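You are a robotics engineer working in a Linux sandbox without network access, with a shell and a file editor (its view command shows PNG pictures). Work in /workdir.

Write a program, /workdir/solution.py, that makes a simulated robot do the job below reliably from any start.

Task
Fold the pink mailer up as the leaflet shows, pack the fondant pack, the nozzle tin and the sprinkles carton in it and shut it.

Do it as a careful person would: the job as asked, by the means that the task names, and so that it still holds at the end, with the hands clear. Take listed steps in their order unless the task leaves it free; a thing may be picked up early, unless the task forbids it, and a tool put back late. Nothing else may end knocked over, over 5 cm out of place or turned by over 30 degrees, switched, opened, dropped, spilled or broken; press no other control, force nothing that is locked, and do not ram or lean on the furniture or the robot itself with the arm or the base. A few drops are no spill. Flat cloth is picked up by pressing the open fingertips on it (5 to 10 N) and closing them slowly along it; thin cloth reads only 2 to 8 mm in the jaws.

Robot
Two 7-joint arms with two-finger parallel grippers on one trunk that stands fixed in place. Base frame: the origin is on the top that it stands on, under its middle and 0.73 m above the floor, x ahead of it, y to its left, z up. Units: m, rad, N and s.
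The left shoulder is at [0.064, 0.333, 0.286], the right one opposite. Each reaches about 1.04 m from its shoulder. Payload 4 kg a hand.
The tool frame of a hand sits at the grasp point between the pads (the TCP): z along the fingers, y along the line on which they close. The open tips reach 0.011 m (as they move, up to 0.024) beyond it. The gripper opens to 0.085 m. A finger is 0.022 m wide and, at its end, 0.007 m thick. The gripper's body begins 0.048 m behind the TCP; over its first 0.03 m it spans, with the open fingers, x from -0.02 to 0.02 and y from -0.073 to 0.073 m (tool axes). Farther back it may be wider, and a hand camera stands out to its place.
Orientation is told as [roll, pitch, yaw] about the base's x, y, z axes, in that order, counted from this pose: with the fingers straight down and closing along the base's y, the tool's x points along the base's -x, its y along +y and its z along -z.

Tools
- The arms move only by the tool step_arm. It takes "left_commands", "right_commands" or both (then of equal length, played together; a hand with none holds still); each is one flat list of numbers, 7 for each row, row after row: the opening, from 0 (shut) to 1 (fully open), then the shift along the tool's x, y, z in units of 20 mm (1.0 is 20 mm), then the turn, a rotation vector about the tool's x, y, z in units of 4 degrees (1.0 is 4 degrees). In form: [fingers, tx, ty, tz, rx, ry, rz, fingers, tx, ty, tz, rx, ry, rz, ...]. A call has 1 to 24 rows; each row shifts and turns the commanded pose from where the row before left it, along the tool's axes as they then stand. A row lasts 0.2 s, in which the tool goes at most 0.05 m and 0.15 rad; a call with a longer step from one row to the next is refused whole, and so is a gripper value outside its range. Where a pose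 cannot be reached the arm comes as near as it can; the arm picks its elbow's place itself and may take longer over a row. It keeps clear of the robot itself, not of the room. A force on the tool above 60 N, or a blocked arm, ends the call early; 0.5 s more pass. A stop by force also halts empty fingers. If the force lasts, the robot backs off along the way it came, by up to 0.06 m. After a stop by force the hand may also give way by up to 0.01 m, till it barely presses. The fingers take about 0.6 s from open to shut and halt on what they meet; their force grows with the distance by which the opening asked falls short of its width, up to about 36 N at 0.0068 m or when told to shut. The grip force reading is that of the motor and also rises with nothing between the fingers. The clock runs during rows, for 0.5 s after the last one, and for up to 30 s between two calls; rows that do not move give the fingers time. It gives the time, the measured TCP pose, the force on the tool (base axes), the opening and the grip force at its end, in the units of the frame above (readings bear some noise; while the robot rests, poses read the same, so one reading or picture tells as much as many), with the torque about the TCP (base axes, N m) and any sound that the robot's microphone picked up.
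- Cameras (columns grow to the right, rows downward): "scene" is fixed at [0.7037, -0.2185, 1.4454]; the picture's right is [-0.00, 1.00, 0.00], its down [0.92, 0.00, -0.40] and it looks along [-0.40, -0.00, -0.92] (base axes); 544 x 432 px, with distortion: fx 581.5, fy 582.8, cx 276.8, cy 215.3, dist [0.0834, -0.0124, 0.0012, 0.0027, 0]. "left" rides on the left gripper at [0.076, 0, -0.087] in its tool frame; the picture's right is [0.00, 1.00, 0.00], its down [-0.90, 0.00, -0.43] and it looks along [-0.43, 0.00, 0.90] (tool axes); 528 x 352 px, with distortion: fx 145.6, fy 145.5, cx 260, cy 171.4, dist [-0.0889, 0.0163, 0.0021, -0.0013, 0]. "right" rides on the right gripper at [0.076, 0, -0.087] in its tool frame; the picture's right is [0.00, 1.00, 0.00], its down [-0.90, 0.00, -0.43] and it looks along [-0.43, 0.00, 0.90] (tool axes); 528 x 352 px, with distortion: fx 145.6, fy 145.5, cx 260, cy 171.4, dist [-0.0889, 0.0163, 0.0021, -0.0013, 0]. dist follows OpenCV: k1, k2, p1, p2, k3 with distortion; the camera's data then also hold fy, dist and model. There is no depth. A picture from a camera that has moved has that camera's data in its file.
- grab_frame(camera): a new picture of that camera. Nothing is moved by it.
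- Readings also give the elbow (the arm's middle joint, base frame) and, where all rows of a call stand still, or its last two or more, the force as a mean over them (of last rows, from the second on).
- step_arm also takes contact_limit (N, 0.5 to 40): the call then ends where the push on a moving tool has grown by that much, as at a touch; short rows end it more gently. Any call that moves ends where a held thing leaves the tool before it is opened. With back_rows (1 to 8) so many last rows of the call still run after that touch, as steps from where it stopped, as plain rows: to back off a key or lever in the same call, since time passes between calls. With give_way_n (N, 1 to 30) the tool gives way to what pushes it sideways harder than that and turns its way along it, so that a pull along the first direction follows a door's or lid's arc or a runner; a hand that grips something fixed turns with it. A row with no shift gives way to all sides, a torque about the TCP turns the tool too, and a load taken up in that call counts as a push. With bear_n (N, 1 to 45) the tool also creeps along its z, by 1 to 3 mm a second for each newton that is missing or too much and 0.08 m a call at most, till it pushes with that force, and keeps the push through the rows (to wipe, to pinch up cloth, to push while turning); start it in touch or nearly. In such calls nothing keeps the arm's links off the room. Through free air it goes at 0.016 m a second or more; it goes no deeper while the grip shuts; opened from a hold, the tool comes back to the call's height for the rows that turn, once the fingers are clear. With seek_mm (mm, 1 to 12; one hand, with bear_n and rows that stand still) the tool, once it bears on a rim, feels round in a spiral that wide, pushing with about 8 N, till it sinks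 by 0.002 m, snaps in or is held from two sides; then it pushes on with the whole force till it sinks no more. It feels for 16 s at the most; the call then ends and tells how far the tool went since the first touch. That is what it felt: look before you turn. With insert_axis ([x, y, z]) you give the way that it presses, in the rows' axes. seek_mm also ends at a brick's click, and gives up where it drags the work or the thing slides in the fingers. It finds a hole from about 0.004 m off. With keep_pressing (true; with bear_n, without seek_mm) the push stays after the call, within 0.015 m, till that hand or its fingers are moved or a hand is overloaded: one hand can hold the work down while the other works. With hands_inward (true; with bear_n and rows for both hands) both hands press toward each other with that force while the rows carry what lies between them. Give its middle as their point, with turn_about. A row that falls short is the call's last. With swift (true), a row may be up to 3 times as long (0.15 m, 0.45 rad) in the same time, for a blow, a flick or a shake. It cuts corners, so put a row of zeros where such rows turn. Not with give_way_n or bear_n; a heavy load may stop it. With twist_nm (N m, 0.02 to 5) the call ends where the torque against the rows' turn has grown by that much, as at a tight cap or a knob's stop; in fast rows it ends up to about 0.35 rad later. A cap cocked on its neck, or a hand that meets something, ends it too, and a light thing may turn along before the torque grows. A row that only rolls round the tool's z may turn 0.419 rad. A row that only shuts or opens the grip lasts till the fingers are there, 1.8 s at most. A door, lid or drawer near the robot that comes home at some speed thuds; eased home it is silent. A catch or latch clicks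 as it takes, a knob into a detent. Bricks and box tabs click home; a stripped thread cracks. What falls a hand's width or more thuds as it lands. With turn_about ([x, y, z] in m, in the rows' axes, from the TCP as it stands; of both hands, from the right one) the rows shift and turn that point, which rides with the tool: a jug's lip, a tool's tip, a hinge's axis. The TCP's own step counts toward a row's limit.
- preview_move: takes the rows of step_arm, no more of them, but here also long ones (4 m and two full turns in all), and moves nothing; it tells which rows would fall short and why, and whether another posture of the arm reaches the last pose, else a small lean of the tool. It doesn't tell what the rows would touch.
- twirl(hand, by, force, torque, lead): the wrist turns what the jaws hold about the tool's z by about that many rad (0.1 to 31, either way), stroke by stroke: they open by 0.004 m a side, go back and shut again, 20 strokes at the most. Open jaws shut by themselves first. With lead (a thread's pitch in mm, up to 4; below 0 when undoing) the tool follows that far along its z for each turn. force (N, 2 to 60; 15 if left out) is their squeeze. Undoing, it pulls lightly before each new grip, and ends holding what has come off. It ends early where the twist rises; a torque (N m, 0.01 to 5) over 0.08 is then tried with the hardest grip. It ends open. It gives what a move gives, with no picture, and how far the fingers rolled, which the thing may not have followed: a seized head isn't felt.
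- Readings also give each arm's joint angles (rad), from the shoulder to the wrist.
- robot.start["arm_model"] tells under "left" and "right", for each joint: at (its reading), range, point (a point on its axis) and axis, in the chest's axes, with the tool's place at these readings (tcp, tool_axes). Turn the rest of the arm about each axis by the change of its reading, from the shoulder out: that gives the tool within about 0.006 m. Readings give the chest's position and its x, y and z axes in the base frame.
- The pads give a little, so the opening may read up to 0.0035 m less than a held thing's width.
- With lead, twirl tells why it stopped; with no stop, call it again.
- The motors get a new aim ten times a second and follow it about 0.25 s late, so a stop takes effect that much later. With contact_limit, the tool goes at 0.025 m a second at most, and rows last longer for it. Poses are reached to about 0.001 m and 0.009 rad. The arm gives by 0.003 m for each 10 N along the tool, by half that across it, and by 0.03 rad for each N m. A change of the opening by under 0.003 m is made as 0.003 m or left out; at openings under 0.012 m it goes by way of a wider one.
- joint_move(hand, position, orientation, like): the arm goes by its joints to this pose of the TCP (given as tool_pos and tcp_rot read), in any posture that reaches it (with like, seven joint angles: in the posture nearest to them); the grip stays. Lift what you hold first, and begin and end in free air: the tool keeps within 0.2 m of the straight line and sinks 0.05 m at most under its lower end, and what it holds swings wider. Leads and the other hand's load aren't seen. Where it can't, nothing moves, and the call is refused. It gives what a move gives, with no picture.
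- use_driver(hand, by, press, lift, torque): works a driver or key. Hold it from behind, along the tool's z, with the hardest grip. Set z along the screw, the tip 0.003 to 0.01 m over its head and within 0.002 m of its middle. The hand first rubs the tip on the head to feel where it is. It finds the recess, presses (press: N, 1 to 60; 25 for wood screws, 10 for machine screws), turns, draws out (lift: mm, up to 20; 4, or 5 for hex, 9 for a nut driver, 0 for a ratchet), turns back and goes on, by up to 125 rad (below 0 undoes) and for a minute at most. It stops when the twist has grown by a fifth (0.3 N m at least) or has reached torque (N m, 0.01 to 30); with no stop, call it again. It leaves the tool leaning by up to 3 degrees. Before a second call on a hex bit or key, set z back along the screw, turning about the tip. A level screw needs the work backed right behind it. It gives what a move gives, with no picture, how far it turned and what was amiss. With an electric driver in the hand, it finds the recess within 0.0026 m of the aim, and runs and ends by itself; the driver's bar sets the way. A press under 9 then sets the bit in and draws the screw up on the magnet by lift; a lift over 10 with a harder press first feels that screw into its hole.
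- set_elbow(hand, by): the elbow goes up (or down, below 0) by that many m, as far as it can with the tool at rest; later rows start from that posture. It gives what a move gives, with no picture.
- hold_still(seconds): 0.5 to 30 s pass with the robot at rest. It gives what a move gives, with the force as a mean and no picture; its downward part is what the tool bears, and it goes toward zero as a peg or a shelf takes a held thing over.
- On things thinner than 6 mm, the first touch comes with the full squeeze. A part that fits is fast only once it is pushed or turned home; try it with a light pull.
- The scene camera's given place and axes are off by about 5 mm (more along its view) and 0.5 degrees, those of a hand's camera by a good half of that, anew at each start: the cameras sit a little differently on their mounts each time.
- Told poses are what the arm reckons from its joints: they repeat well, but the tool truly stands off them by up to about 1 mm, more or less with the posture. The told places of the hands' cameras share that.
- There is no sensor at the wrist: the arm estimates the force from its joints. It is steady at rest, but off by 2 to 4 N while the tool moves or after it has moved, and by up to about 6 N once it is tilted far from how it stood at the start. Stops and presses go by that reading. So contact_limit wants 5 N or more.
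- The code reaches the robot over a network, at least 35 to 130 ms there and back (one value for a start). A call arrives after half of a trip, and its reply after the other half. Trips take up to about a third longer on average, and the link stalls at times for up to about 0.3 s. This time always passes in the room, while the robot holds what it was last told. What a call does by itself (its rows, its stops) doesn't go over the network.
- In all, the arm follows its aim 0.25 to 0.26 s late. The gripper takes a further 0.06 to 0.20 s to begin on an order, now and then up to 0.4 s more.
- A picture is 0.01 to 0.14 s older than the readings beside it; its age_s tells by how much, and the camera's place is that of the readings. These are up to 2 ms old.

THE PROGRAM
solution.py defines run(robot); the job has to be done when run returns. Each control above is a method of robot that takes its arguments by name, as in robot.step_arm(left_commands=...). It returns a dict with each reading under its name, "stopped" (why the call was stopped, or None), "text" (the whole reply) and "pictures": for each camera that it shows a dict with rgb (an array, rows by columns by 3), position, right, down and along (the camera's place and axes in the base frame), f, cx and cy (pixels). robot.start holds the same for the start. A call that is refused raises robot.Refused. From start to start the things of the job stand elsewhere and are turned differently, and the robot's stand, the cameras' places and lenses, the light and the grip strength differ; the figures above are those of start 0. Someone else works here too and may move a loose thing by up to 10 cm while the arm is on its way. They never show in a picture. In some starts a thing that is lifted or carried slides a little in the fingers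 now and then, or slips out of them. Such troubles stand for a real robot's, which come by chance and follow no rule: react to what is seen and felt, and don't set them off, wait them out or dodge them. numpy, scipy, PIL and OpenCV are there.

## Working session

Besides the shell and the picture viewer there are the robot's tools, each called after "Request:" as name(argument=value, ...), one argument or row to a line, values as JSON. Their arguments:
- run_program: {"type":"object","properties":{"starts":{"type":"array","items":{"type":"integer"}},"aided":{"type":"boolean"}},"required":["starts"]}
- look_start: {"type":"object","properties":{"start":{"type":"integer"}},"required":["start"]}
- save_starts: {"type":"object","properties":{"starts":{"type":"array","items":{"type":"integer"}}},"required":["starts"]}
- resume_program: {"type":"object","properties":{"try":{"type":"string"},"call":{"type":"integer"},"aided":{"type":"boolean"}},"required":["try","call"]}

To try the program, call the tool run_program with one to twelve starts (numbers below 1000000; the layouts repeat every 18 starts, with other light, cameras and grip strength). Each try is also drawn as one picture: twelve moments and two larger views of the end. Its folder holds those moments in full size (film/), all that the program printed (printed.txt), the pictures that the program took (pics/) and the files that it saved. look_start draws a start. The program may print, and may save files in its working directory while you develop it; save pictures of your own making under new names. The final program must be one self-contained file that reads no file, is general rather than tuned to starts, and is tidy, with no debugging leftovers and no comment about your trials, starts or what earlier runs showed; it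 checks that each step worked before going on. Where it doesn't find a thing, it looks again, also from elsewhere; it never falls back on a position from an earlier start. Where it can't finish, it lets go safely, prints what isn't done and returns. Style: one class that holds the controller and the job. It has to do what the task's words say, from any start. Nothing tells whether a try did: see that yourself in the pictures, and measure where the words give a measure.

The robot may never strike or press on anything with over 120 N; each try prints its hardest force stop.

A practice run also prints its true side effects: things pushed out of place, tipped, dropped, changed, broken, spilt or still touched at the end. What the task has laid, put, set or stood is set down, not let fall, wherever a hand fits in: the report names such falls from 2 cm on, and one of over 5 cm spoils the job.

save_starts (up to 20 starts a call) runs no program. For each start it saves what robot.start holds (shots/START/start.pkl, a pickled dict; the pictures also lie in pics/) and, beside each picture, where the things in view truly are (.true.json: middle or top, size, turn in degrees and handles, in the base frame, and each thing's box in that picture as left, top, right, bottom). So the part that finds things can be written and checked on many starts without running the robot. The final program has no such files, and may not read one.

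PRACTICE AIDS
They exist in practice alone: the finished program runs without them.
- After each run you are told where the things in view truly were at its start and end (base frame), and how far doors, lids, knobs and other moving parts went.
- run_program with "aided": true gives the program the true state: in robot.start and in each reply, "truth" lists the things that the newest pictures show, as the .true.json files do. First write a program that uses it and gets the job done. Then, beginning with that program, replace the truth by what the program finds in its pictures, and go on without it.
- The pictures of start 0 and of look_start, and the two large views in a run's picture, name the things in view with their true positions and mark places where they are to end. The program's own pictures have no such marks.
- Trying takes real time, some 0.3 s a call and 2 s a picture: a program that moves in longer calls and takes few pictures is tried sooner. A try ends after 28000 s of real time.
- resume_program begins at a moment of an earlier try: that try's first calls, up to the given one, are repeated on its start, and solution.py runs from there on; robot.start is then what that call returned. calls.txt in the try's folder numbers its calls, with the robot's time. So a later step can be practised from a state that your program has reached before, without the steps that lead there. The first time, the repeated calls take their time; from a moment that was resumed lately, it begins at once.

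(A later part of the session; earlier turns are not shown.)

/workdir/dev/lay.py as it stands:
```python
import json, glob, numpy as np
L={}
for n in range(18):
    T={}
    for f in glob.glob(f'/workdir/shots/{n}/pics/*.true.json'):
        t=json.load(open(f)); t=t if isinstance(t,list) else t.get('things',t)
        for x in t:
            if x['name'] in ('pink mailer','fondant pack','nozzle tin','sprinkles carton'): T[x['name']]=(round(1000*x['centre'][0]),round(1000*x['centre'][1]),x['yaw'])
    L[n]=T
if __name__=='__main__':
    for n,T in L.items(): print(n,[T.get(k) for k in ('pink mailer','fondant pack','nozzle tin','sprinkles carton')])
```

```bash
cd /workdir; cat src/d_pack.py
```

```text
    # ---- Looking round ----

    def survey(self):
        """Finds the blank and the things. Views from several sides also give the errors of the cameras' mounts."""
        views = [self.view(camera, picture) for camera, picture in self.robot.start['pictures'].items()]
        self.grip(dict.fromkeys(HANDS, 85))
        for x, y, z, camera, lean in ((330, 230, 220, -90, 0), (300, 190, 200, 0, 15), (290, 120, 150, 90, 0)):
            self.travel({hand: aim((x, y * side, z), camera * side, (lean, 0)) for hand, side in FLANK.items()}, WORLD)
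            views += self.photo(*HANDS)
        self.rest()
        views += self.photo(*CAMERAS)
        self.belief.update(x=250, y=0)
        self.search(views, 330, np.arange(-180, 180, 6))
        mounts = {(camera, part): (0, spread * (1.7 if camera == 'scene' else 1)) for camera in CAMERAS
                  for part, spread in zip((*range(6), 'blur'), (2, 2, 2.5, .2, .2, .2, .3))}
        self.fit(views, 20, mounts)
        if self.misfit(views[-3:]) > .1:
            raise RuntimeError('the flat mailer is not found')
        self.overview = views
        self.room = 450 if self.over_table([(x, y, 0) for x in (440, 480) for y in (-200, 0, 200)]) else 700
        for name in ITEMS:
            self.find(name, views)

    def over_table(self, points):
        return all(sum(self.sample(view, view.ground, np.array(points) * (1, 1, 0)) for view in self.overview) > 0)

    def find(self, name, views):
        """Finds a thing in views; where they do not show it, the hands look from further places."""
        stations = [(hand, aim((x, y * side, 220), camera * side, (lean, 0)))
                    for x, y, camera, lean in ((280, 130, 20, 15), (270, 500, 30, 15), (330, 300, -60, 0))
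                    for hand, side in FLANK.items()]
        thing = self.spot(name, views)
        while not thing and stations:
            hand, pose = stations.pop(0)
            self.travel({hand: pose}, WORLD)
            views = views + self.photo(hand, 'scene')
            thing = self.spot(name, views)
            self.rest(hand)
        if not thing:
            raise RuntimeError(f'the {name} is not found')
        self.things[name] = thing

    # ---- Carrying the things ----

    @staticmethod
    def block(pose, size, along=True):
        """Balls that fill a thing; its length lies along the pose's x, or else along its y."""
        offsets = np.outer(np.linspace(-.5, .5, 3) * (size[0] - size[1] + 6), X if along else Y) + size[2] / 2 * Z
        return np.column_stack([carry(pose, offsets), [size[1] / 2 + 1] * 3])

    def standing(self):
        """Balls that fill the trunk and the raised panels of the mailer."""
        card = self.card()
        card = card[card[:, 2] > 12]
        return np.vstack([TRUNK, np.column_stack([card, [5] * len(card)])])

    def others(self, name):
        """Balls that fill the other things on the table."""
        return np.vstack([np.zeros((0, 4))] + [self.block(thing.pose, thing.size) for key, thing in self.things.items()
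                                               if key != name and key not in self.packed])

    def free(self, hand, pose, gap, obstacles):
        """Whether an arm can hold a pose, its wrist bent down, with its hand clear of obstacles, table and room."""
        balls, arm = hand_balls(pose, gap), arm_span(hand, pose)
        reach = np.linalg.norm(arm)
        if not NEAREST_WRIST - 1 < reach < 690:
            return False
        corner = np.arccos((FOREARM ** 2 + reach ** 2 - UPPER_ARM ** 2) / (2 * FOREARM * reach))
        bend = np.arcsin(arm[2] / reach) - corner - np.arctan2(pose[2, 2], pose[:2, 2] @ unit(arm[:2]))
        in_room = all(balls[:, 0] - balls[:, 3] > -125) and self.overhang(balls) < 1
        over_top = all(balls[6:, 2] - balls[6:, 3] > 6)
        return wrap(np.degrees(bend)) > 5 and in_room and over_top and clearance(balls, obstacles) > 3

    def strain(self, hand, pose, gap, obstacles):
        """How awkward a pose is for an arm; infinite where it is not to be had."""
        roll, _, bearing = self.posture(hand, pose)
        twist = abs(wrap(roll - bearing))
        if twist > 152 or not self.free(hand, pose, gap, obstacles):
            return np.inf
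        return max(0, twist - 120) / 2 + max(0, np.linalg.norm(arm_span(hand, pose)) - 480) / 4

    def grasps(self, name, pose, hands=HANDS, turns=(0, 90, 180, 270), leans=range(-40, 49, 8)):
        """Ways to take a thing that lies in a pose: the hand leans along the faces that it squeezes."""
        size = self.things[name].size
        for hand in hands:
            obstacles = np.vstack([self.standing(), self.others(name), hand_balls(self.target[OTHER[hand]], 85)])
            for angle, lean in itertools.product(turns, leans):
                width = size[angle % 180 == 0]
                hold = aim((0, 0, 5 + 11 * abs(sin(lean))), 0, (lean, 0), width)
                gap = min(85, width + 26)
                strain = self.strain(hand, pose @ turn(Z, angle) @ hold, gap, obstacles)
                if strain < np.inf:
                    cost = strain + abs(lean - 8) / 2 + 30 * (angle % 180 > 0) + 25 * (FLANK[hand] * pose[1, 3] < -40)
                    yield SimpleNamespace(hand=hand, angle=angle, hold=hold, width=width, gap=gap, obstacles=obstacles,
                                          cost=cost)

    def packing_grasps(self, name, pose, hands=HANDS):
        """Grasps that lean away from the standing lid once the thing is in the mailer."""
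        return self.grasps(name, pose, hands, (0, 180), (8, 16, 24, 30))

    def way(self, grasp, start, goal, size=None):
        """Poses on to a goal, straight or by a detour in front of the trunk, that keep the hand and its load clear."""
        hand, gap = grasp.hand, grasp.width if size else grasp.gap
        behind = start if start is not None and start[0, 3] < goal[0, 3] else goal
        for detour in (0, 140):
            via = frame((detour, 0, 0)) @ behind
            leg = [frame((share * detour, 0, 0)) @ behind for share in (0, .5, 1)] if detour else []
            if behind is start:
                poses = leg[1:] + self.route(hand, goal, via)
            else:
                poses = self.route(hand, via, start) + leg[1::-1]
            loads = [self.block(pose @ np.linalg.inv(grasp.hold), size, grasp.angle % 180 == 0)
                     for pose in poses] if size else []
            if (all(self.free(hand, pose, gap, grasp.obstacles) for pose in poses)
                    and all(clearance(load, self.standing()) > 0 for load in loads)):
                return poses
        return None

    def choose(self, name, grasps, destinations):
        """The cheapest grasp that the arm can follow unhindered to one of its destinations, with the ways there.

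        A destination is a list of poses that the thing passes.
        """
        thing = self.things[name]
        for grasp in sorted(grasps, key=lambda grasp: grasp.cost)[:24]:
            hand, take = grasp.hand, thing.pose @ turn(Z, grasp.angle) @ grasp.hold
            grasp.there = self.way(grasp, None, up(drawn_back(take, 20), 35))
            if not grasp.there or not self.reaches(hand, grasp.there + [take]):
                continue
            for stations in destinations(grasp)[:8]:
                first, *rest = (station @ grasp.hold for station in stations)
                grasp.onward = self.way(grasp, up(take, CARRY_HEIGHT), first, thing.size)
                if (grasp.onward and all(self.free(hand, pose, grasp.width, grasp.obstacles) for pose in rest)
                        and self.reaches(hand, grasp.there[1::2] + [take] + grasp.onward + rest)):
                    return grasp
        return None

    def reaches(self, hand, poses):
        rows = self.rows(self.target[hand], [(pose, 60) for pose in poses])
        try:
            return 'fall short' not in self.robot.preview_move(**{hand + '_commands': rows})['text']
        except self.robot.Refused:
            return False

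    def pick_up(self, name, grasp):
        """Takes a thing, with looks at it on the way down and a light touch at the end."""
        hand, thing = grasp.hand, self.things[name]
        self.grip({hand: grasp.gap})
        self.move(hand, *grasp.there, base=WORLD, speed=240, spin=42)
        for height in (thing.size[2] - 8, 0):
            views = self.photo(hand)
            seen = self.fit_thing(name, views, thing.pose[:2, 3], thing.size)
            change = np.linalg.inv(thing.pose) @ seen.pose if seen else frame((100, 0, 0))
            angle = wrap(2 * heading(change[:, 0])) / 2
            if np.linalg.norm(change[:2, 3]) > 10 or abs(angle) > 15:
                thing.close_views = views
                raise RuntimeError(f'the {name} is not where it was')
            thing.pose = thing.pose @ on_table(*change[:2, 3] / 2, angle / 3)
            take = thing.pose @ turn(Z, grasp.angle) @ grasp.hold
            if height:
                self.move(hand, up(drawn_back(take, 12), height), base=WORLD)
        self.touched.add(name)
        if not self.move(hand, take, base=WORLD, speed=25, contact_limit=7):
            raise RuntimeError(f'a finger came down on the {name}')
        self.grip({hand: 0})
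        if abs(self.opening(hand) - grasp.width) > 7:
            self.grip({hand: grasp.gap})
            raise RuntimeError(f'the fingers did not close on the {name}')
        self.held = (name, grasp)
        self.lift(hand, CARRY_HEIGHT)

    def take_along(self, poses):
        name, grasp = self.held
        self.move(grasp.hand, *poses, base=WORLD, speed=160)
        if self.opening(grasp.hand) < grasp.width - 9:
            raise RuntimeError(f'the {name} has slipped out')

    def set_down(self, level):
        """Lowers the held thing till it stands, at the level or earlier, lets go and returns its pose."""
        def load():
            return self.target[hand] @ np.linalg.inv(grasp.hold)

        grasp = self.held[1]
        hand = grasp.hand
        self.move(hand, up(self.target[hand], min(0, level + 14 - load()[2, 3])), base=WORLD, speed=90)
        self.move(hand, up(self.target[hand], level - .5 - load()[2, 3]), base=WORLD, speed=25, contact_limit=8)
        pose, self.held = load(), None
        self.grip({hand: grasp.width + 9})
        self.move(hand, up(drawn_back(self.target[hand], 25), 30), base=WORLD, speed=100)
        return pose

    def let_down(self):
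        """Ends a carry that went wrong."""
        grasp = self.held[1]
        if self.opening(grasp.hand) > grasp.width - 9:
            self.target[grasp.hand] = self.measured(grasp.hand)
            self.move(grasp.hand, up(self.target[grasp.hand], 8 - self.target[grasp.hand][2, 3]), base=WORLD,
                      speed=25, contact_limit=8)
        self.held = None
        self.grip({grasp.hand: grasp.width + 9})

    def refind(self, name):
        """Finds a thing again. A close view that showed it to be out of place tells more than views from afar."""
        views, self.things[name].close_views = self.things[name].close_views, []
        thing = self.spot(name, views) if views else None
        if thing:
            self.things[name] = thing
        else:
            self.find(name, views + self.photo(*CAMERAS))

    def park(self, name, keep_clear):
        """Moves a thing to a free place on the table from which it can be packed."""
        thing, others, places = self.things[name], self.others(name), {hand: [] for hand in HANDS}
        for hand, x, y, yaw in itertools.product(HANDS, (220, 255, 290, 335), range(280, 440, 25), range(0, 180, 30)):
            if x > 300 and hand == 'left':
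                continue
            pose = on_table(x, y * FLANK[hand], yaw)
            balls = self.block(pose, thing.size)
            if (clearance(balls, keep_clear) > 8 and clearance(balls, others) > 28
                    and self.over_table(carry(pose, list(itertools.product((-48, 48), (-32, 32), [0]))))):
                cost = min((grasp.cost for grasp in self.packing_grasps(name, pose, [hand])), default=80)
                places[hand].append((cost + y / 12, pose))

        def destinations(grasp):
            stations = []
            for (cost, place), flip in itertools.product(places[grasp.hand], (0, 180)):
                pose = place @ turn(Z, grasp.angle + flip)
                cost += self.strain(grasp.hand, pose @ grasp.hold, grasp.width + 9, grasp.obstacles)
                if cost < np.inf:
                    stations.append((cost, [up(pose, CARRY_HEIGHT)]))
            return [poses for _, poses in sorted(stations, key=lambda station: station[0])]

        grasp = self.choose(name, self.grasps(name, thing.pose), destinations)
        if not grasp:
            raise RuntimeError(f'there is no way to move the {name}')
        self.pick_up(name, grasp)
        self.take_along(grasp.onward)
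        pose = self.set_down(0)
        thing.pose = on_table(*pose[:2, 3], heading(pose[:, 0]) - grasp.angle)
        self.rest(grasp.hand)

    def swept(self):
        """Balls that cover the table where the mailer is going to slide, first flat and then with its lid raised."""
        sites = [self.site, *((*place, self.site[2]) for place in self.drag_track()), *PLACES.values()]
        rim, points = self.edge_points[::4, 1:4], []
        for start, goal in zip(sites, sites[1:]):
            if goal is PLACES['raised']:
                rim = rim[(np.abs(rim[:, :2]) < (165, 70)).all(axis=1)]
            points += [carry(on_table(*site), rim) for site in (start, *glide(start, goal, 12))]
        points = np.unique(np.rint(np.vstack(points) / 8), axis=0) * 8
        return np.column_stack([points + 12 * Z, [18] * len(points)])

    def clear_table(self):
        """Moves the things that lie in the blank's way, are awkward to take or would be shut in behind the lid."""
        zone = self.swept()
        for name in sorted(ITEMS, key=lambda name: -self.things[name].pose[0, 3]):
            def make_way(again):
                if again:
                    self.refind(name)
                thing = self.things[name]
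                handy = any(grasp.cost < 9 for grasp in self.packing_grasps(name, thing.pose))
                behind = thing.pose[0, 3] < 150 and abs(thing.pose[1, 3]) < 330
                if not handy or behind or clearance(self.block(thing.pose, thing.size), zone) < 0:
                    self.park(name, zone)
            self.attempt(f'moving the {name} aside', make_way)

    def pack(self, name, again):
        self.look(thorough=True)
        self.place('packing')
        if not (again and self.rescue(name)):
            if len(self.packed) == 2:
                self.spread('left')
            if again:
                self.rest()
                self.refind(name)
            self.put_in(name)
        self.packed.append(name)
        self.rest()

    def put_in(self, name):
        """Sets a thing down in its place in the mailer, lengthwise from front to back."""
        def slot():
            return self.box @ up(on_table(ITEMS[name][2], 4, -90), 74)

        def gate(hand, height):
            return self.box @ up(on_table(190 * FLANK[hand], -10, -90), height)

        keep_clear = np.column_stack([self.card() * (1, 1, 0), [70] * len(self.face_points)])
        for _ in range(4):
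            grasp = self.choose(name, self.packing_grasps(name, self.things[name].pose),
                                lambda grasp: [[gate(grasp.hand, CARRY_HEIGHT), gate(grasp.hand, 74), slot()]])
            if grasp:
                break
            keep_clear = np.vstack([keep_clear, (*self.things[name].pose[:3, 3], 0)])
            self.park(name, keep_clear)
        else:
            raise RuntimeError(f'there is no way to pack the {name}')
        hand = grasp.hand
        self.pick_up(name, grasp)
        self.take_along(grasp.onward)
        self.look()
        self.take_along([gate(hand, 74) @ grasp.hold, slot() @ grasp.hold])
        height = self.set_down(3)[2, 3]
        self.lift(hand, 45)
        if height > 14 or not self.lies_well(self.sight(name, hand)):
            raise RuntimeError(f'the {name} does not lie well in the mailer')

    def sight(self, name, hand, stations=(0,)):
        """The middle (u, v) of a thing in or close to the mailer, seen from above at these u; else None."""
        grid = np.array(list(itertools.product(range(-210, 211, 3), range(-120, 55, 3), [24])))
        hits = seen = 0
        for u in stations:
            self.travel({hand: aim((u, 22, 110), -90, (0, -14), 50)})
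            view, = self.photo(hand)
            coloured = view.colours[name] > .5
            hits += self.sample(view, coloured, carry(self.box, grid))
            seen += self.sample(view, coloured | ~view.hidden, carry(self.box, grid))
        patch = grid[hits > seen / 2, :2]
        return np.median(patch, axis=0) if 9 * len(patch) > 350 else None

    @staticmethod
    def lies_well(place):
        """Whether a thing at this place leaves room for the lid's wings and its tuck flap."""
        return place is not None and abs(place[0]) < 58 and abs(place[1] - 4) < 22

    def rescue(self, name):
        """Drags a thing that has fallen against a wall clear of it. Returns whether it then lies in the mailer."""
        def tip(point, z):
            return aim((*point, z), -90, (0, -14))

        for _ in range(4):
            self.grip({'left': 50})
            place = self.sight(name, 'left', (90, 0, -90))
            self.rest()
            if place is None or abs(place[0]) > 176 or self.lies_well(place):
                return self.lies_well(place)
            side = 1 if place[0] > 0 else -1
            if abs(place[0]) < 98 and place[1] > -56:
                goal = np.clip(place[0], -40, 40), 4
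            else:
                place[0] -= side * np.clip(abs(place[0]) - 130, 0, 8)
                goal = side * 205, place[1]
            hand = self.hand(side)
            self.grip({hand: 0})
            self.travel({hand: tip(place, 105)})
            self.move(hand, tip(place, 10), speed=25, contact_limit=6)
            level = carry(self.target[hand], tip_reach(0) * Z)[2] - 3.5
            self.move(hand, tip(place, level), tip(goal, level), speed=40)
            self.lift(hand, 85)
            self.rest()
            self.look(thorough=True)
        raise RuntimeError(f'the {name} lies against a wall of the mailer')

    def spread(self, hand):
        """Opens the fingers between the first two things to make room for the third."""
        def between(z):
            return aim((0, 4, z), -90, (0, -8))

        self.grip({hand: 0})
        self.approach({hand: between(100)})
        self.move(hand, between(35))
        self.move(hand, between(8), speed=25, contact_limit=8)
        for gap in (30, 44, 58, 20):
            self.grip({hand: gap})
        self.move(hand, between(100))
        self.rest(hand)
```

```bash
cd /workdir; cat src/e_fold.py src/g_run.py
```

```text
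    # ---- Folding ----

    @staticmethod
    def hand(side):
        """The hand that stands at an end of the mailer while its lid points toward the robot."""
        return HANDS[side < 0]

    def approach(self, goals):
        """Brings hands to poses over the mailer, and looks till it lies where they take it to be."""
        for _ in range(3):
            self.travel(goals)
            moved = self.look()[1]
            if moved < 6:
                return
            if moved > 30:
                break
        raise RuntimeError('the mailer has moved')

    def drag_track(self):
        """A blank that points away from the robot first slides sideways, so that its lid leads over free table."""
        (x, y, yaw), goal = self.site, PLACES['flat'][:2]
        return [(.75 * x + .25 * goal[0], goal[1]), goal] if sin(yaw) < 0 and abs(y - goal[1]) > 35 else [goal]

    def drag(self):
        """Slides the flat blank to its place under a fingertip, which slips on it by about half the way."""
        for _ in range(9):
            way = np.array([*self.drag_track()[0], 0]) - self.box[:3, 3]
            if np.linalg.norm(way) < 18:
                return
            hand = 'left' if way[1] > 0 else 'right'
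            start = carry(self.box, (0, 35, 3)) + 55 * unit(way)
            end = start + unit(way) * min(1.6 * np.linalg.norm(way), 160)
            lean = -np.degrees(np.arcsin(np.clip((end[0] - self.room + 70) / 333, 0, .5)))
            first, last = (aim(point, 0, (lean, 0)) for point in (start, end))
            self.rest(OTHER[hand])
            self.grip({hand: 0})
            self.travel({hand: up(first, 70)}, WORLD)
            if self.look()[1] > 15:
                continue
            self.move(hand, up(first, 5), base=WORLD)
            self.move(hand, up(first, -5), base=WORLD, speed=40)
            self.move(hand, up(last, -5), base=WORLD, speed=100)
            self.lift(hand, 110)
            self.belief.update(x=self.belief['x'] + (end - start)[0] / 2, y=self.belief['y'] + (end - start)[1] / 2)
            self.look()
        raise RuntimeError('the blank does not follow the finger')

    @staticmethod
    def holding_pose(side, u, lean):
        """Open fingertips on both sides of the back wall's hinge keep the blank from sliding and turning."""
        return aim((side * u, 62, 3), 90 - 90 * side, (side * lean, 0), 68, x=11)

    def bear_down(self, hand, pose, force=23):
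        self.move(hand, up(pose, 5))
        self.move(hand, up(pose, -8), speed=40)
        for _ in range(6):
            if self.push(hand) > force:
                return
            self.lift(hand, -min(3, (force + 5 - self.push(hand)) / 5))

    def fold_front(self):
        """Lifts the front wall by its edge, then folds it far over, so that it springs back to about upright.

        For the lift the other hand presses close to the hinge, or the floor would rise too, and pushes back.
        """
        def tip(out, z, lean=0):
            return aim((side * 25, -56.5 - out, z), 90 - 90 * side, (side * lean, 0), y=-7 * side)

        def begin(hold, gap, force):
            self.grip({holder: gap, pusher: 0})
            self.approach({holder: up(hold, 70), pusher: tip(65, 70)})
            self.bear_down(holder, hold, force)
            self.move(pusher, tip(65, 8))

        def finish(path, back, angle, least):
            self.move(pusher, *(tip(*point) for point in path))
            self.wait(3)
            self.move(pusher, *(tip(*point) for point in back), tip(50, 80))
            self.lift(holder, 85)
            self.confirm('front', angle, least)

        if self.belief['front'] < 22:
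            self.drag()
        facing = 1 if sin(self.belief['yaw']) > 0 else -1
        side = -facing if cos(self.belief['yaw']) > 0 else facing
        holder, pusher = self.hand(-side * facing), self.hand(side * facing)
        lift, over = flap_path(57.5, 45, 148, 12)
        over = [(*point, min(20, 7 * i)) for i, point in enumerate(over)]
        if self.belief['front'] < 22:
            begin(aim((side * 25, 22, 3), 90, (0, 12), 50, x=11), 50, 28)
            braced = frame((0, -5, 0)) @ np.linalg.inv(self.box) @ self.target[holder]
            self.play({pusher: [tip(65, -2), tip(56, -2), tip(45.5, -1)], holder: [None, None, braced]}, speed=40)
            finish(lift + [(26, 44), (17, 49)], [], 36, 22)
            self.rest()
        if self.belief['front'] < 62:
            begin(self.holding_pose(-side, 5, 20), 68, 23)
            finish(lift[3:] + over, over[-2:0:-2], 78, 62)

    def take_front(self, hand, pose):
        """Pinches the standing front wall, which may lean outward, from above."""
        ahead = frame((0, -9, 0)) @ pose
        self.grip({hand: 54})
        self.approach({hand: up(ahead, 50)})
        self.move(hand, ahead, pose)
        self.pinch(hand)

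    def slide(self, stage, *hands):
        """Slides the mailer, which these hands hold, to the place for a stage."""
        moves = [on_table(*site) @ np.linalg.inv(self.box) for site in glide(self.site, PLACES[stage], 6)]
        self.play({hand: [move @ self.target[hand] for move in moves] for hand in hands}, 90, 25, WORLD)
        self.belief.update(zip(SITE, PLACES[stage]))

    def let_go(self, hand):
        self.grip({hand: 36})
        self.move(hand, drawn_back(self.target[hand], 60), base=WORLD)
        self.rest()

    def astray(self, stage):
        x, y, yaw = self.site - PLACES[stage]
        return np.hypot(x, y) > 14 or abs(wrap(yaw)) > 5

    def place(self, stage):
        """Brings the mailer to the place for a stage, with the hand whose wrist has to roll least for it."""
        def twist(hand, pose):
            postures = [self.posture(hand, on_table(*site) @ pose) for site in glide(self.site, PLACES[stage], 6)]
            postures.append(self.posture(hand, self.box @ pose))
            return max(abs(wrap(roll - bearing)) for roll, _, bearing in postures)

        if self.astray(stage):
            poses = [aim((0, -56.5, 31), camera) for camera in (0, 180)]
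            hand, pose = min(itertools.product(HANDS, poses), key=lambda option: twist(*option))
            self.rest(OTHER[hand])
            self.take_front(hand, pose)
            self.slide(stage, hand)
            self.let_go(hand)

    def crease_side(self, side):
        """Folds in both ears at one end, and rolls the inner wall over onto the outer one."""
        self.place('flat')
        holder, pusher = self.hand(-side), self.hand(side)
        hold = self.holding_pose(-side, 45, 8)
        self.grip({holder: 68, pusher: 0})
        self.approach({holder: up(hold, 70), pusher: aim((side * 132, -90, 80), -90)})
        self.bear_down(holder, hold)
        for name, fold, angle, least in (('front ear', self.fold_front_ear, 85, 60),
                                         ('back ear', self.fold_back_ear, 86, 68), ('inner', self.fold_inner, 89, 68)):
            if (name, side) not in self.done:
                fold(pusher, side)
                self.confirm((name, side), angle, least)
                self.done.add((name, side))
        self.lift(holder, 85)

    def fold_front_ear(self, hand, side):
        """Pushes low on the ear, fingertip first. A push higher up would tip the wall over and dig the ear in."""
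        def tip(angle, z=17):
            u, v, _ = carry(turn(Z, angle), (38, -7 * abs(sin(angle)) - 11 * abs(cos(angle)) - 1.5, 0))
            lean = side * np.interp(angle, (0, 45, 114, 152), (0, 20, 20, 8)), -np.interp(angle, (-25, 19), (0, 5))
            return aim((side * (100 + u), v - 61, z), -90, lean)

        self.travel({hand: tip(-25, 80)})
        self.move(hand, tip(-25))
        if not self.move(hand, *map(tip, np.linspace(0, 152, 9)), contact_limit=20):
            raise RuntimeError('the front ear is stuck')
        self.wait(3)
        self.move(hand, tip(120), tip(80), tip(80, 80), aim((side * 130, 78, 80), -90, (0, -8)))
        self.expect({'front': 76}, 6)

    def fold_back_ear(self, hand, side):
        def tip(out, z):
            return aim((side * (100 + out), 78, z), -90, (0, -8), y=7 * side)

        lift, over = flap_path(50, 38, 152)
        self.travel({hand: tip(58, 80)})
        self.move(hand, tip(58, 8))
        self.move(hand, tip(58, -1), tip(41, -1), speed=40)
        self.move(hand, *(tip(*point) for point in lift + over))
        self.wait(3)
        self.move(hand, *(tip(*point) for point in over[:0:-2]), tip(20, 80))

    def fold_inner(self, hand, side):
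        def tip(u, z):
            return aim((side * u, 5, z), -90, (-side * np.interp(u, (165, 200), (0, 6)), 0), y=7 * side)

        self.travel({hand: tip(232, 80)})
        self.move(hand, tip(232, 8))
        self.move(hand, tip(232, -1), tip(213, -1), speed=40)
        self.move(hand, *(tip(165 + out, z) for out, z in flap_path(57, 45, 90)[0]))
        self.move(hand, *(tip(*point) for point in ((189, 46), (170, 46), (150, 40), (134, 28), (128, 14), (128, 6))),
                  speed=120)
        self.wait(3)
        self.move(hand, tip(134, 30), tip(165, 80))
        self.expect({('rim', side): 10}, 3)

    def raise_back(self):
        """Raises the back wall by its ears, hand over hand. The right hand keeps holding it.

        The fingertips take an ear at its upper front corner and press, so that it follows even if it pivots in them.
        The last pinch is nearer to the wall, or the fingers would come down on the front ear.
        """
        def grasp(side, angle, lean, spot=EAR_CORNER):
            return aim(carry(turn(X, angle, np.array([0, 56.5, 1.5])), (side * 100, *spot)), -90, (0, -lean))

        def take(side, pose):
            self.move(self.hand(side), up(pose, 50), pose)
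            self.pinch(self.hand(side))

        def stroke(side, start, lean, end, *spot):
            other = self.hand(-side)
            if not self.gap[other]:
                self.grip({other: 34})
                self.move(other, drawn_back(self.target[other], 60), base=WORLD)
            path = np.linspace((start, lean), (end, lean + min(end - start, 24)), 5)[1:]
            self.move(self.hand(side), *(up(grasp(side, *angles, *spot), -2) for angles in path), spin=25)

        angles = np.maximum((0, 24, 40, 66), min(self.belief['back'] - self.belief['floor'], 66))
        self.grip(dict.fromkeys(HANDS, 34))
        self.approach({'left': up(grasp(1, angles[0], 3), 60), 'right': up(grasp(-1, angles[1], -3), 60)})
        for side, start, lean, end in zip((1, -1, 1), angles, (3, -3, 0), angles[1:]):
            take(side, grasp(side, start, lean))
            stroke(side, start, lean, end)
        self.expect({'floor': 0}, .1)
        self.confirm('back', 62, 46)
        take(-1, grasp(-1, self.belief['back'], 9, EAR_ROOT))
        self.slide('raised', *HANDS)
        stroke(-1, self.belief['back'], 9, 88, EAR_ROOT)
        self.slide('first end', 'right')
        self.expect({'back': 85}, 3)
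        self.expect({('back ear', side): 89 for side in SIDES}, 2)
        self.look()

    def raise_outer(self, side):
        """Lifts an outer wall off the table, then pushes it upright, so that it springs back to about half way.

        The finger comes down well beside the standing inner wall. It leans as far as the arm needs to unfold.
        """
        def tip(u, z, lean=6):
            return aim((side * u, 8, z), -90, (side * lean, -fore), y=7 * side)

        hand, fore = self.hand(side), 9
        self.grip({hand: 0})
        self.approach({hand: tip(182, 90)})
        while fore < 25 and np.linalg.norm(arm_span(hand, self.box @ tip(182, 0))) < NEAREST_WRIST + 6:
            fore += 1
        for squeeze in (14, 18, 22, None):
            if self.belief['outer', side] > 13:
                break
            if squeeze is None:
                raise RuntimeError('the outer wall does not rise with the finger')
            self.move(hand, tip(206, 75, 2), tip(206, 12, 2), tip(184, 8))
            self.move(hand, tip(178, 1), tip(169 - squeeze, 1), speed=50)
            arc = [(103 + (66 - squeeze) * cos(a), 2 + 62 * sin(a) - a / 10) for a in (5, 12, 20, 30, 40, 50)]
            self.move(hand, *(tip(*point) for point in arc), speed=120)
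            self.wait(2)
            self.move(hand, tip(175, 45), tip(182, 90))
            self.expect({('outer', side): 18}, 8)
            self.gauge(('outer', side), self.look(thorough=True)[0], (0, 6, 12))
        self.move(hand, tip(200, 75, 3), tip(200, 12, 3), tip(178, 6, 7))
        self.move(hand, *(tip(u, z, 8) for u, z in ((158, 8), (142, 20), (125, 32), (106, 38))), speed=120)
        self.wait(2.5)
        self.move(hand, tip(155, 36, 8), tip(160, 95, 8))
        self.expect({('rim', side): 10, ('inner', side): 89}, 5)
        self.confirm(('outer', side), 48, 32)

    def press_rim(self, hand, side, u):
        """Presses on the double wall's top with the palm, at u, while the hand rolls about that point."""
        def palm(z, roll):
            return turn(Y, -side * roll, np.array([side * u, 0, z + 42])) @ aim((side * u, 30, z), -90, (0, -51))

        z = 24
        self.move(hand, palm(38, -17), palm(z, -17), speed=40)
        for roll, force in ((-17, 20), (6, 22), (14, 22), (22, 22), (22, 50), (24, 50), (26, 50), (28, 50)):
            self.move(hand, palm(z, roll), speed=30, spin=14)
            for _ in range(5):
                if self.clicks < 2 and self.push(hand) < force - 4:
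                    z -= min(7, (force - self.push(hand)) / 2.6)
                    self.move(hand, palm(z, roll), speed=30)
            if force > 40:
                self.wait(1)
            if self.clicks > 1:
                break
        self.move(hand, palm(z + 2, 8), speed=30, spin=14)
        self.move(hand, palm(20, 8), palm(24, -17), palm(38, -17), speed=60)

    def latch(self, side):
        """Takes the double wall between the open fingers, and presses on its top till its tabs click home.

        The inner finger pushes the inner wall upright over the slots. The outer finger stays clear, or its friction
        would take the push.
        """
        def pad(u, z, gap, lean, v=8, fore=-9):
            return aim((side * u, v, z), -90, (side * lean, fore), gap, y=-side * gap / 2), gap

        hand, self.clicks = self.hand(side), 0
        self.grip({hand: 85})
        self.move(hand, pad(156, 90, 85, 15), pad(156, 34, 85, 15))
        self.raise_elbow(hand)
        self.move(hand, pad(130, 42, 85, 15), pad(104.5, 53, 85, 15), speed=100)
        self.move(hand, pad(104.5, 53, 65, 15), pad(104.5, 53, 45, 15), pad(104.5, 42, 40, 8), pad(104.5, 36, 32, 0),
                  speed=60)
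        self.move(hand, pad(105, 38, 32, 0, 15, -25), pad(105, 40, 32, 0, 21, -36), speed=40)
        self.raise_elbow(hand)
        self.move(hand, pad(105, 42, 32, 0, 30, -51), speed=40)
        for u in (107, 110, 105):
            try:
                if self.clicks < 2:
                    self.press_rim(hand, side, u)
            except RuntimeError as trouble:
                print(f'Trouble while pressing the tabs home: {trouble}.')
        self.move(hand, pad(105, 50, 32, 0, 21, -38), pad(105, 75, 32, 0, 8, -20), speed=80)
        self.move(hand, aim((side * 120, -10, 125), -90, (0, -9)))
        if not self.clicks:
            self.expect({('outer', side): 55, ('rim', side): 25, ('inner', side): 90}, 15)
            raise RuntimeError('the tabs did not click home')
        self.expect({('outer', side): 89.6, ('rim', side): 85, ('inner', side): 95, ('front ear', side): 90,
                     ('back ear', side): 90, 'front': 90}, .3)
        self.expect({'back': 88}, 1.5)
        self.done.add(('rim', side))

    def roll_in(self, side):
        """Rolls a side wall over the ears and locks it. The other hand keeps its hold, whatever happens."""
        def step(again):
            if again:
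                self.review([('outer', side)])
            self.raise_outer(side)
            self.latch(side)

        self.attempt('rolling a side wall in', step, [self.hand(side)], 4)

    def first_end(self):
        if ('rim', 1) not in self.done:
            if self.belief['floor'] < 8:
                self.place('raising')
            self.raise_back()
            self.roll_in(1)
            self.let_go('right')

    def second_end(self):
        if ('rim', -1) not in self.done:
            self.place('second end')
            self.take_front('left', aim((55, -56.5, 26), 0, (12, 0)))
            self.roll_in(-1)
            self.rest('right')
            self.slide('packing', 'left')
            self.let_go('left')
    # ---- The job ----

    def attempt(self, what, step, hands=HANDS, tries=9):
        """Runs a step. After a mishap these hands withdraw and the step begins again."""
        for count in range(tries):
            try:
                if count:
                    self.withdraw(hands)
                return step(count > 0)
            except self.mishaps as trouble:
                print(f'Trouble while {what}: {trouble}.')
        raise RuntimeError(f'{what} keeps failing')

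    def steps(self):
        def folding(folds, action, *arguments):
            def step(again):
                if again:
                    self.review(folds)
                action(*arguments)
            return step

        return [('looking for the mailer and the things', lambda again: self.survey()),
                ('clearing the table', lambda again: self.clear_table()),
                ('folding the front wall', folding(['front'], self.fold_front)),
                *(('creasing the flaps of an end', folding([], self.crease_side, side)) for side in SIDES),
                ('locking the first end', folding(['back', ('outer', 1)], self.first_end)),
                ('locking the second end', folding([('outer', -1)], self.second_end)),
                *((f'packing the {name}', lambda again, name=name: self.pack(name, again)) for name in ITEMS),
                ('lowering the lid', folding(['lid', ('wing', 1), ('wing', -1)], self.lower_lid)),
                ('tucking the lid in', folding(['lid', 'tuck'], self.shut))]

    def run(self):
        steps = self.steps()
        try:
            while steps:
                self.attempt(*steps[0])
                steps.pop(0)
            print('The mailer is folded, packed and shut.')
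        except RuntimeError as trouble:
            print(f'Stopped: {trouble}. Not done: ' + '; '.join(what for what, _ in steps) + '.')
            try:
                self.withdraw()
            except self.mishaps as trouble:
                print(f'The hands are open but could not move aside: {trouble}.')


def run(robot):
    MailerJob(robot).run()
```

```bash
cd /workdir; cat dev/kin.py; cat dev/x_prev.py; cat dev/lg.sh; cat runs/077*/log.txt | cut -c1-330 | head -60
```

```text
"""Kinematic dry run: no physics, no pictures."""
import os, sys, glob, time, inspect, pickle, numpy as np
exec(''.join(open(f).read() for f in sorted(glob.glob('/workdir/src/[a-z]_*.py'))))
from lay import L
from ik import Arm
ARM={h:Arm(h) for h in HANDS}
np.set_printoptions(precision=0, suppress=True, linewidth=220)
L[0]['sprinkles carton']=(6,182,-155); L[17].setdefault('nozzle tin',(250,150,30))
def elbow(h,P):
    S=SHOULDER[h]; W=(P@WRIST)[:3]; d=np.linalg.norm(W-S); a=(420**2-314**2+d*d)/(2*d); n=unit(W-S); r=np.sqrt(max(0,420**2-a*a)); e=unit(Z-n*n[2])
    return S+a*n+r*e, W, d
def q67(h,P):
    E,W,d=elbow(h,P); f=unit(W-E); z=P[:3,2]; q6=np.degrees(np.arccos(np.clip(f@z,-1,1)))
    ax=unit(np.cross(f,z)); ref=np.cross(ax,z)*-1
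    return q6, -np.degrees(np.arctan2(np.cross(ref,P[:3,0])@z, ref@P[:3,0]))
class Fake:
    class Refused(Exception): pass
    def __init__(s,B):
        s.B=B; s.P={h:MailerJob.aside(h) for h in HANDS}; s.g=dict.fromkeys(HANDS,85.); s.t=0; s.calls=0; s.q={h:s.home(h) for h in HANDS}; s.trace=None; s.warn={}; s.job=None; s.start=s.reply(); s.log=[]
    def home(s,h):
        q=np.array([0,.2,0,2,0,1,-1.6]); return ARM[h].ik(q,s.P[h],200)[0]
    def joint_move(s,hand,position,orientation,like):
        s.P[hand]=frame(1000*np.array(position),Rotation.from_euler('xyz',orientation).as_matrix()@FINGERS_DOWN); q=ARM[hand].ik(np.array(like),s.P[hand],200)[0]; s.t+=1+abs(q-s.q[hand]).max()*2; s.q[hand]=q; return s.reply()
    def reply(s,text=''):
        r=dict(stopped=None,text=text,time=s.t)
        for h in HANDS:
            g=s.g[h]
            if g<1: g=s.width(h)
            r.update({h+'_tool_pos':s.P[h][:3,3]/1000,h+'_tcp_rot':Rotation.from_matrix(s.P[h][:3,:3]@FINGERS_DOWN).as_euler('xyz'),h+'_opening':g/1000,h+'_ft_force':[0,0,36],h+'_elbow':ARM[h].fk(s.q[h])[2][3]/1000,h+'_joint angles':list(s.q[h])})
        return r
    def width(s,h):
        for f in inspect.stack(0):
            if f.function=='pick_up': return f.frame.f_locals['grasp'].width
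        return s.job.held[1].width if s.job and s.job.held else 3
    def where(s):
        st=[f for f in inspect.stack(0) if f.filename=='<string>' and f.function not in ('send','play','move','travel','lift','grip','attempt','step','run','<lambda>','rest','approach')]
        return '<'.join(f.function for f in st[:2])
    def w(s,kind,h,val,worst):
        k=(s.where(),kind,h); s.warn[k]=worst(s.warn.get(k,val),val)
    def walk(s,kw):
        P=dict(s.P); rows={h:np.reshape(kw[h+'_commands'],(-1,7)) for h in HANDS if h+'_commands' in kw}
        for i in range(len(next(iter(rows.values())))):
            for h,r in rows.items(): P[h]=P[h]@frame(r[i,1:4]*20,Rotation.from_rotvec(np.radians(r[i,4:]*4)).as_matrix())
            yield dict(P),{h:r[i] for h,r in rows.items()}
    def preview_move(s,**kw):
        q=dict(s.q)
        for P,rows in s.walk(kw):
            for h in rows:
                q[h],e=ARM[h].ik(q[h],P[h]); J=ARM[h].fk(q[h])[2]; O=ARM[HANDS[h=='left']].fk(q[HANDS[h=='left']])[2]
                A=np.array([(*p,45) for i in (1,3,5) for p in np.linspace(J[i],J[i+2] if i<5 else J[6],8)]); B=np.array([(*p,50) for i in (1,3) for p in np.linspace(O[i],O[i+2],8)])
                if e>2 or clearance(A,B)<3 or clearance(A,TRUNK[24:])<3: return dict(text='would fall short')
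        return dict(text='every row is in reach')
    def step_arm(s,**kw):
        s.calls+=1; s.t+=.7
        for P,rows in s.walk(kw):
            s.t+=.2; s.P=P
            for h,r in rows.items():
                assert np.linalg.norm(r[1:4])*20<=50 and np.radians(np.linalg.norm(r[4:])*4)<=.15 and 0<=r[0]<=1, r
                s.g[h]=r[0]*85; old=s.q[h]; s.q[h],e=ARM[h].ik(old,P[h]); J=ARM[h].fk(s.q[h])[2]; E,W=J[3],J[5]; d=np.linalg.norm(W-SHOULDER[h]); q=np.degrees(s.q[h]); b=hand_balls(P[h],s.g[h]); o=HANDS[h=='left']
                if d<247: s.w('near',h,d,min)
                if d>700: s.w('far',h,d,max)
                if e>1: s.w('SHORT',h,e,max)
                for i,lim in ((2,95),(4,165),(5,113),(6,168)):
                    if abs(q[i])>lim: s.w(f'q{i+1}',h,abs(q[i]),max)
                if abs(s.q[h]-old).max()>.6: s.w('jerk',h,np.degrees(abs(s.q[h]-old).max()),max)
                z=(b[6:,2]-b[6:,3]).min()
                if z<0: s.w('table',h,z,min)
                c=clearance(b,hand_balls(P[o],s.g[o]))
                if c<4: s.w('hands',h,c,min)
                c=clearance(b,TRUNK)
                if c<3: s.w('trunk',h,c,min)
                arm=np.array([(*p,50) for p in np.linspace(E,W,8)]+[(*p,50) for p in np.linspace(W,W+200*P[h][:3,2],8)])
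                Eo,Wo=ARM[o].fk(s.q[o])[2][[3,5]]; c=clearance(arm,np.array([(*p,50) for p in np.linspace(Eo,Wo,8)]+[(*p,50) for p in np.linspace(Wo,Wo+100*P[o][:3,2],4)]))
                if c<3: s.w('arms',h,c,min)
                if s.B:
                    A=np.vstack([arm,b,[(*p,50) for p in np.linspace(SHOULDER[h],E,8)]]); c=(np.hypot(np.maximum(467-A[:,0],0),np.maximum(np.abs(A[:,2]-382)-28,0))-A[:,3]).min()
                    if c<20: s.w('sill',h,c,min)
                j=s.job
                if j.things:
                    near=[(clearance(b,j.block(t.pose,t.size)),n) for n,t in j.things.items() if n not in j.packed and not any(f.frame.f_locals.get('name')==n for f in inspect.stack(0) if f.function in ('park','pack'))] if P[h][2,3]<130 else []
                    if near and min(near)[0]<3: s.w('item',h,min(near)[0],min)
            if s.trace and os.environ.get('ALL') and any(s.trace==f.function for f in inspect.stack(0)): print('     ',s.where(),*[(h[0],np.degrees(s.q[h]),P[h][:3,3],ARM[h].fk(s.q[h])[2][5],ARM[h].fk(s.q[h])[2][3]) for h in rows])
        if s.trace and s.trace in s.where(): print('  ',s.where(),*[(h[0],np.degrees(s.q[h]),ARM[h].fk(s.q[h])[2][3]) for h in rows])
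        return s.reply('click click')
    def hold_still(s,seconds): s.t+=seconds; return s.reply()
    def set_elbow(s,hand,by):
        a=ARM[hand]; q=s.q[hand]; z0=a.fk(q)[2][3,2]; s.t+=2
        for i in range(100):
            t,R,P,A=a.fk(q); n=np.linalg.svd(np.vstack([np.cross(A,(t-P)/1000).T,A.T]))[2][-1]; g=np.cross(A[:3],P[3]-P[:3])[:,2]@n[:3]; new,e=a.ik(np.clip(q+.03*n*np.sign(g),a.lo,a.hi),s.P[hand])
            if e>1 or a.fk(new)[2][3,2]<=P[3,2]+.01 or P[3,2]>z0+1000*by: break
            q=new
        s.q[hand]=q; return s.reply()
class Kin(MailerJob):
    def survey(s):
        T=s.T; s.belief.update(zip(('x','y','yaw'),map(float,T['pink mailer']))); s.room=450 if s.robot.B else 700
        for n in ITEMS: s.things[n]=SimpleNamespace(pose=on_table(*T[n]),size=ITEMS[n][0],misfit=0)
    def over_table(s,pts):
        p=np.array(pts); return ((p[:,0]>-60)&(p[:,1]>-450)&~((p[:,0]>390)&(p[:,1]>240))).all() if s.robot.B else (p[:,0]<355).all()
    def photo(s,*c): s.pics+=len(c); return []
    pics=0
    def look(s,cameras=HANDS,*a,**k): s.pics+=len(cameras); return [],0
    def gauge(s,name,*a): return s.belief[name]
    def find(s,*a): pass
    def fit_thing(s,name,*a): return s.things[name]
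    def sight(s,name,hand,st=(0,)):
        s.travel({hand:aim((0,22,110),-90,(0,-14),50)}); return np.array([ITEMS[name][2],4])
    def pick_up(s,name,g):
        print(f'   pick {name[:3]} at {s.things[name].pose[:2,3]} {g.hand} angle {g.angle} lean {np.degrees(np.arcsin(-g.hold[0,2])):.0f} cost {g.cost:.0f} for {inspect.stack(0)[1].function}'); super().pick_up(name,g)
def one(n):
    r=Fake(L[n]['pink mailer'][2]<0); j=Kin(r); r.job=j; r.trace=os.environ.get('TR'); j.T=L[n]; t=time.process_time(); j.run()
    print(n,f'sim {r.t:.0f}s calls {r.calls} pics {j.pics} cpu {time.process_time()-t:.0f}')
    for k,v in r.warn.items(): print('     ',*k,round(float(v)))
if __name__=='__main__':
    for n in map(int,sys.argv[1:]): one(n)
def _clear(s):
    name='sprinkles carton'; t=s.things[name]; s.things['nozzle tin'].pose=on_table(290,330,0)
    for g in sorted(s.grasps(name,t.pose),key=lambda g:g.cost):
        take=t.pose@turn(Z,g.angle)@g.hold; w=s.way(g,None,up(drawn_back(take,20),35))
        txt=w and s.robot.preview_move(**{g.hand+'_commands': s.rows(s.target[g.hand],[(p,60) for p in w+[take]])})['text']
        log('CAND',g.hand,g.angle,round(np.degrees(np.arcsin(-g.hold[0,2]))),round(g.cost),repr(txt)[:330])
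Dev.clear_table=_clear
#!/bin/bash
# lg.sh run [width]: compact log
sed 's/ SILL[lr][-0-9]* q\[[^]]*\]//g; s/<[a-z]*_end//; s/^   //; s/ t[0-9]* / /; s/locate:[0-9]*<look<//; s/cpu[0-9.]* //; s/  */ /g; s/\[ /[/g; s/the held thing left the tool/HTL/; s/out of reach, approached as far as the arm can/OOR/' /workdir/runs/$1/log.txt | cut -c1-${2:-170}
STEP 0 looking for the mailer and the things c0 t15
   c1 t21 travel:339<survey |L [331 230 234] g85 F[ 2  0 -2] |R [ 330 -229  233] g85 F[0 0 1] 
   c4 t25 travel:339<survey |L [304 190 213] g85 F[1 1 0] |R [ 303 -189  212] g85 F[ 1 -1  0] 
   c7 t29 travel:339<survey |L [291 120 164] g85 F[2 0 1] |R [ 290 -119  163] g85 F[ 1 -1  2] 
   c10 t32 travel:339<rest |L [366 321 183] g85 F[ 2 -1 -1] |R [ 365 -320  183] g85 F[ 0 -1  0] 
SURVEY t32 v10 at[270.  -70.6  90.5] err[-1.   0.4 -0.1]
  THING fondant pack [ 239. -417.   12.] -7.0 err [-0.   1.6 -0.1] m0.16
  THING nozzle tin [232. 281.  11.] 65.0 err [-0.7 -1.   0.2] m0.10
  THING sprinkles carton [  3. 222.  13.] -18.0 err [-0.3  0.3 -0.4] m0.02
STEP 1 clearing the table c13 t32
CAND left 180 48 20 "left hand would fall short: row 7, 8, 9 (row 7: the arm would meet the robot's body; short by 0.032 m and 0.175 rad; no clear posture reaches the last pose from here; it does with the tool turned by [0.175, -0.052, -0.192] rad about the base axes)"
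CAND right 180 8 40 "right hand would fall short: row 8, 9 (row 8: the arm would meet the robot's body; short by 0.01 m and 0.017 rad; no clear posture reaches the last pose from here; it does with the tool turned by [0.244, -0.087, -0.035] rad about the base axes)"
CAND right 180 16 40 "right hand would fall short: row 8, 9 (row 8: the arm would meet the robot's body; short by 0.01 m and 0.017 rad; no clear posture reaches the last pose from here; it does with the tool turned by [0.244, -0.087, -0.07] rad about the base axes)"
CAND right 180 24 42 "right hand would fall short: row 8, 9 (row 8: the arm would meet the robot's body; short by 0.009 m and 0.017 rad; no clear posture reaches the last pose from here; it does with the tool turned by [0.227, -0.07, -0.105] rad about the base axes)"
CAND right 180 32 44 "right hand would fall short: row 8, 9 (row 8: the arm would meet the robot's body; short by 0.006 m and 0.017 rad; no clear posture reaches the last pose from here; it does with the tool turned by [0.209, -0.07, -0.14] rad about the base axes)"
CAND right 180 40 48 "right hand would fall short: row 9 (row 9: the arm would meet the robot's body; short by 0.048 m and 0.0 rad; no clear posture reaches the last pose from here; it does with the tool turned by [0.192, -0.07, -0.175] rad about the base axes)"
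CAND right 0 -8 48 "right hand would fall short: row 8, 9 (row 8: the arm would meet the robot's body; short by 0.01 m and 0.07 rad; no clear posture reaches the last pose from here; it does with the tool turned by [0.227, 0.122, -0.017] rad about the base axes)"
CAND right 0 0 48 "right hand would fall short: row 8, 9 (row 8: the arm would meet the robot's body; short by 0.009 m and 0.052 rad; no clear posture reaches the last pose from here; it does with the tool turned by [0.227, 0.122, 0.0] rad about the base axes)"
CAND right 180 0 48 "right hand would fall short: row 8, 9 (row 8: the arm would meet the robot's body; short by 0.01 m and 0.017 rad; no clear posture reaches the last pose from here; it does with the tool turned by [0.244, -0.087, 0.0] rad about the base axes)"
CAND right 0 -16 48 "right hand would fall short: row 8, 9 (row 8: the arm would meet the robot's body; short by 0.01 m and 0.07 rad; no clear posture reaches the last pose from here; it does with the tool turned by [0.227, 0.122, -0.052] rad about the base axes)"
CAND right 0 8 49 "right hand would fall short: row 8, 9 (row 8: the arm would meet the robot's body; short by 0.007 m and 0.035 rad; no clear posture reaches the last pose from here; it does with the tool turned by [0.227, 0.122, 0.035] rad about the base axes)"
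CAND right 0 -24 50 "right hand would fall short: row 8, 9 (row 8: the arm would meet the robot's body; short by 0.008 m and 0.052 rad; no clear posture reaches the last pose from here; it does with the tool turned by [0.227, 0.122, -0.07] rad about the base axes)"
CAND right 0 -32 52 "right hand would fall short: row 10, 11 (row 10: the arm would meet the robot's body; short by 0.031 m and 0.0 rad; no clear posture reaches the last pose from here; it does with the tool turned by [0.209, 0.122, -0.105] rad about the base axes)"
CAND right 180 48 52 "right hand would fall short: row 9 (row 9: the arm would meet the robot's body; short by 0.033 m and 0.0 rad; no clear posture reaches the last pose from here; it does with the tool turned by [0.175, -0.052, -0.192] rad about the base axes)"
CAND right 0 -40 56 None
CAND right 180 -8 57 "right hand would fall short: row 8, 9 (row 8: the arm would meet the robot's body; short by 0.005 m and 0.017 rad; no clear posture reaches the last pose from here; it does with the tool turned by [0.244, -0.087, 0.035] rad about the base axes)"
CAND right 270 -16 67 'every row is in reach'
CAND right 270 -24 71 'every row is in reach'
CAND right 90 16 75 'every row is in reach'
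CAND right 90 24 77 'every row is in reach'
SAY The mailer is folded, packed and shut.
END t32 v11 at[270.  -70.6  90.5] err[-1.   0.4 -0.1]
```

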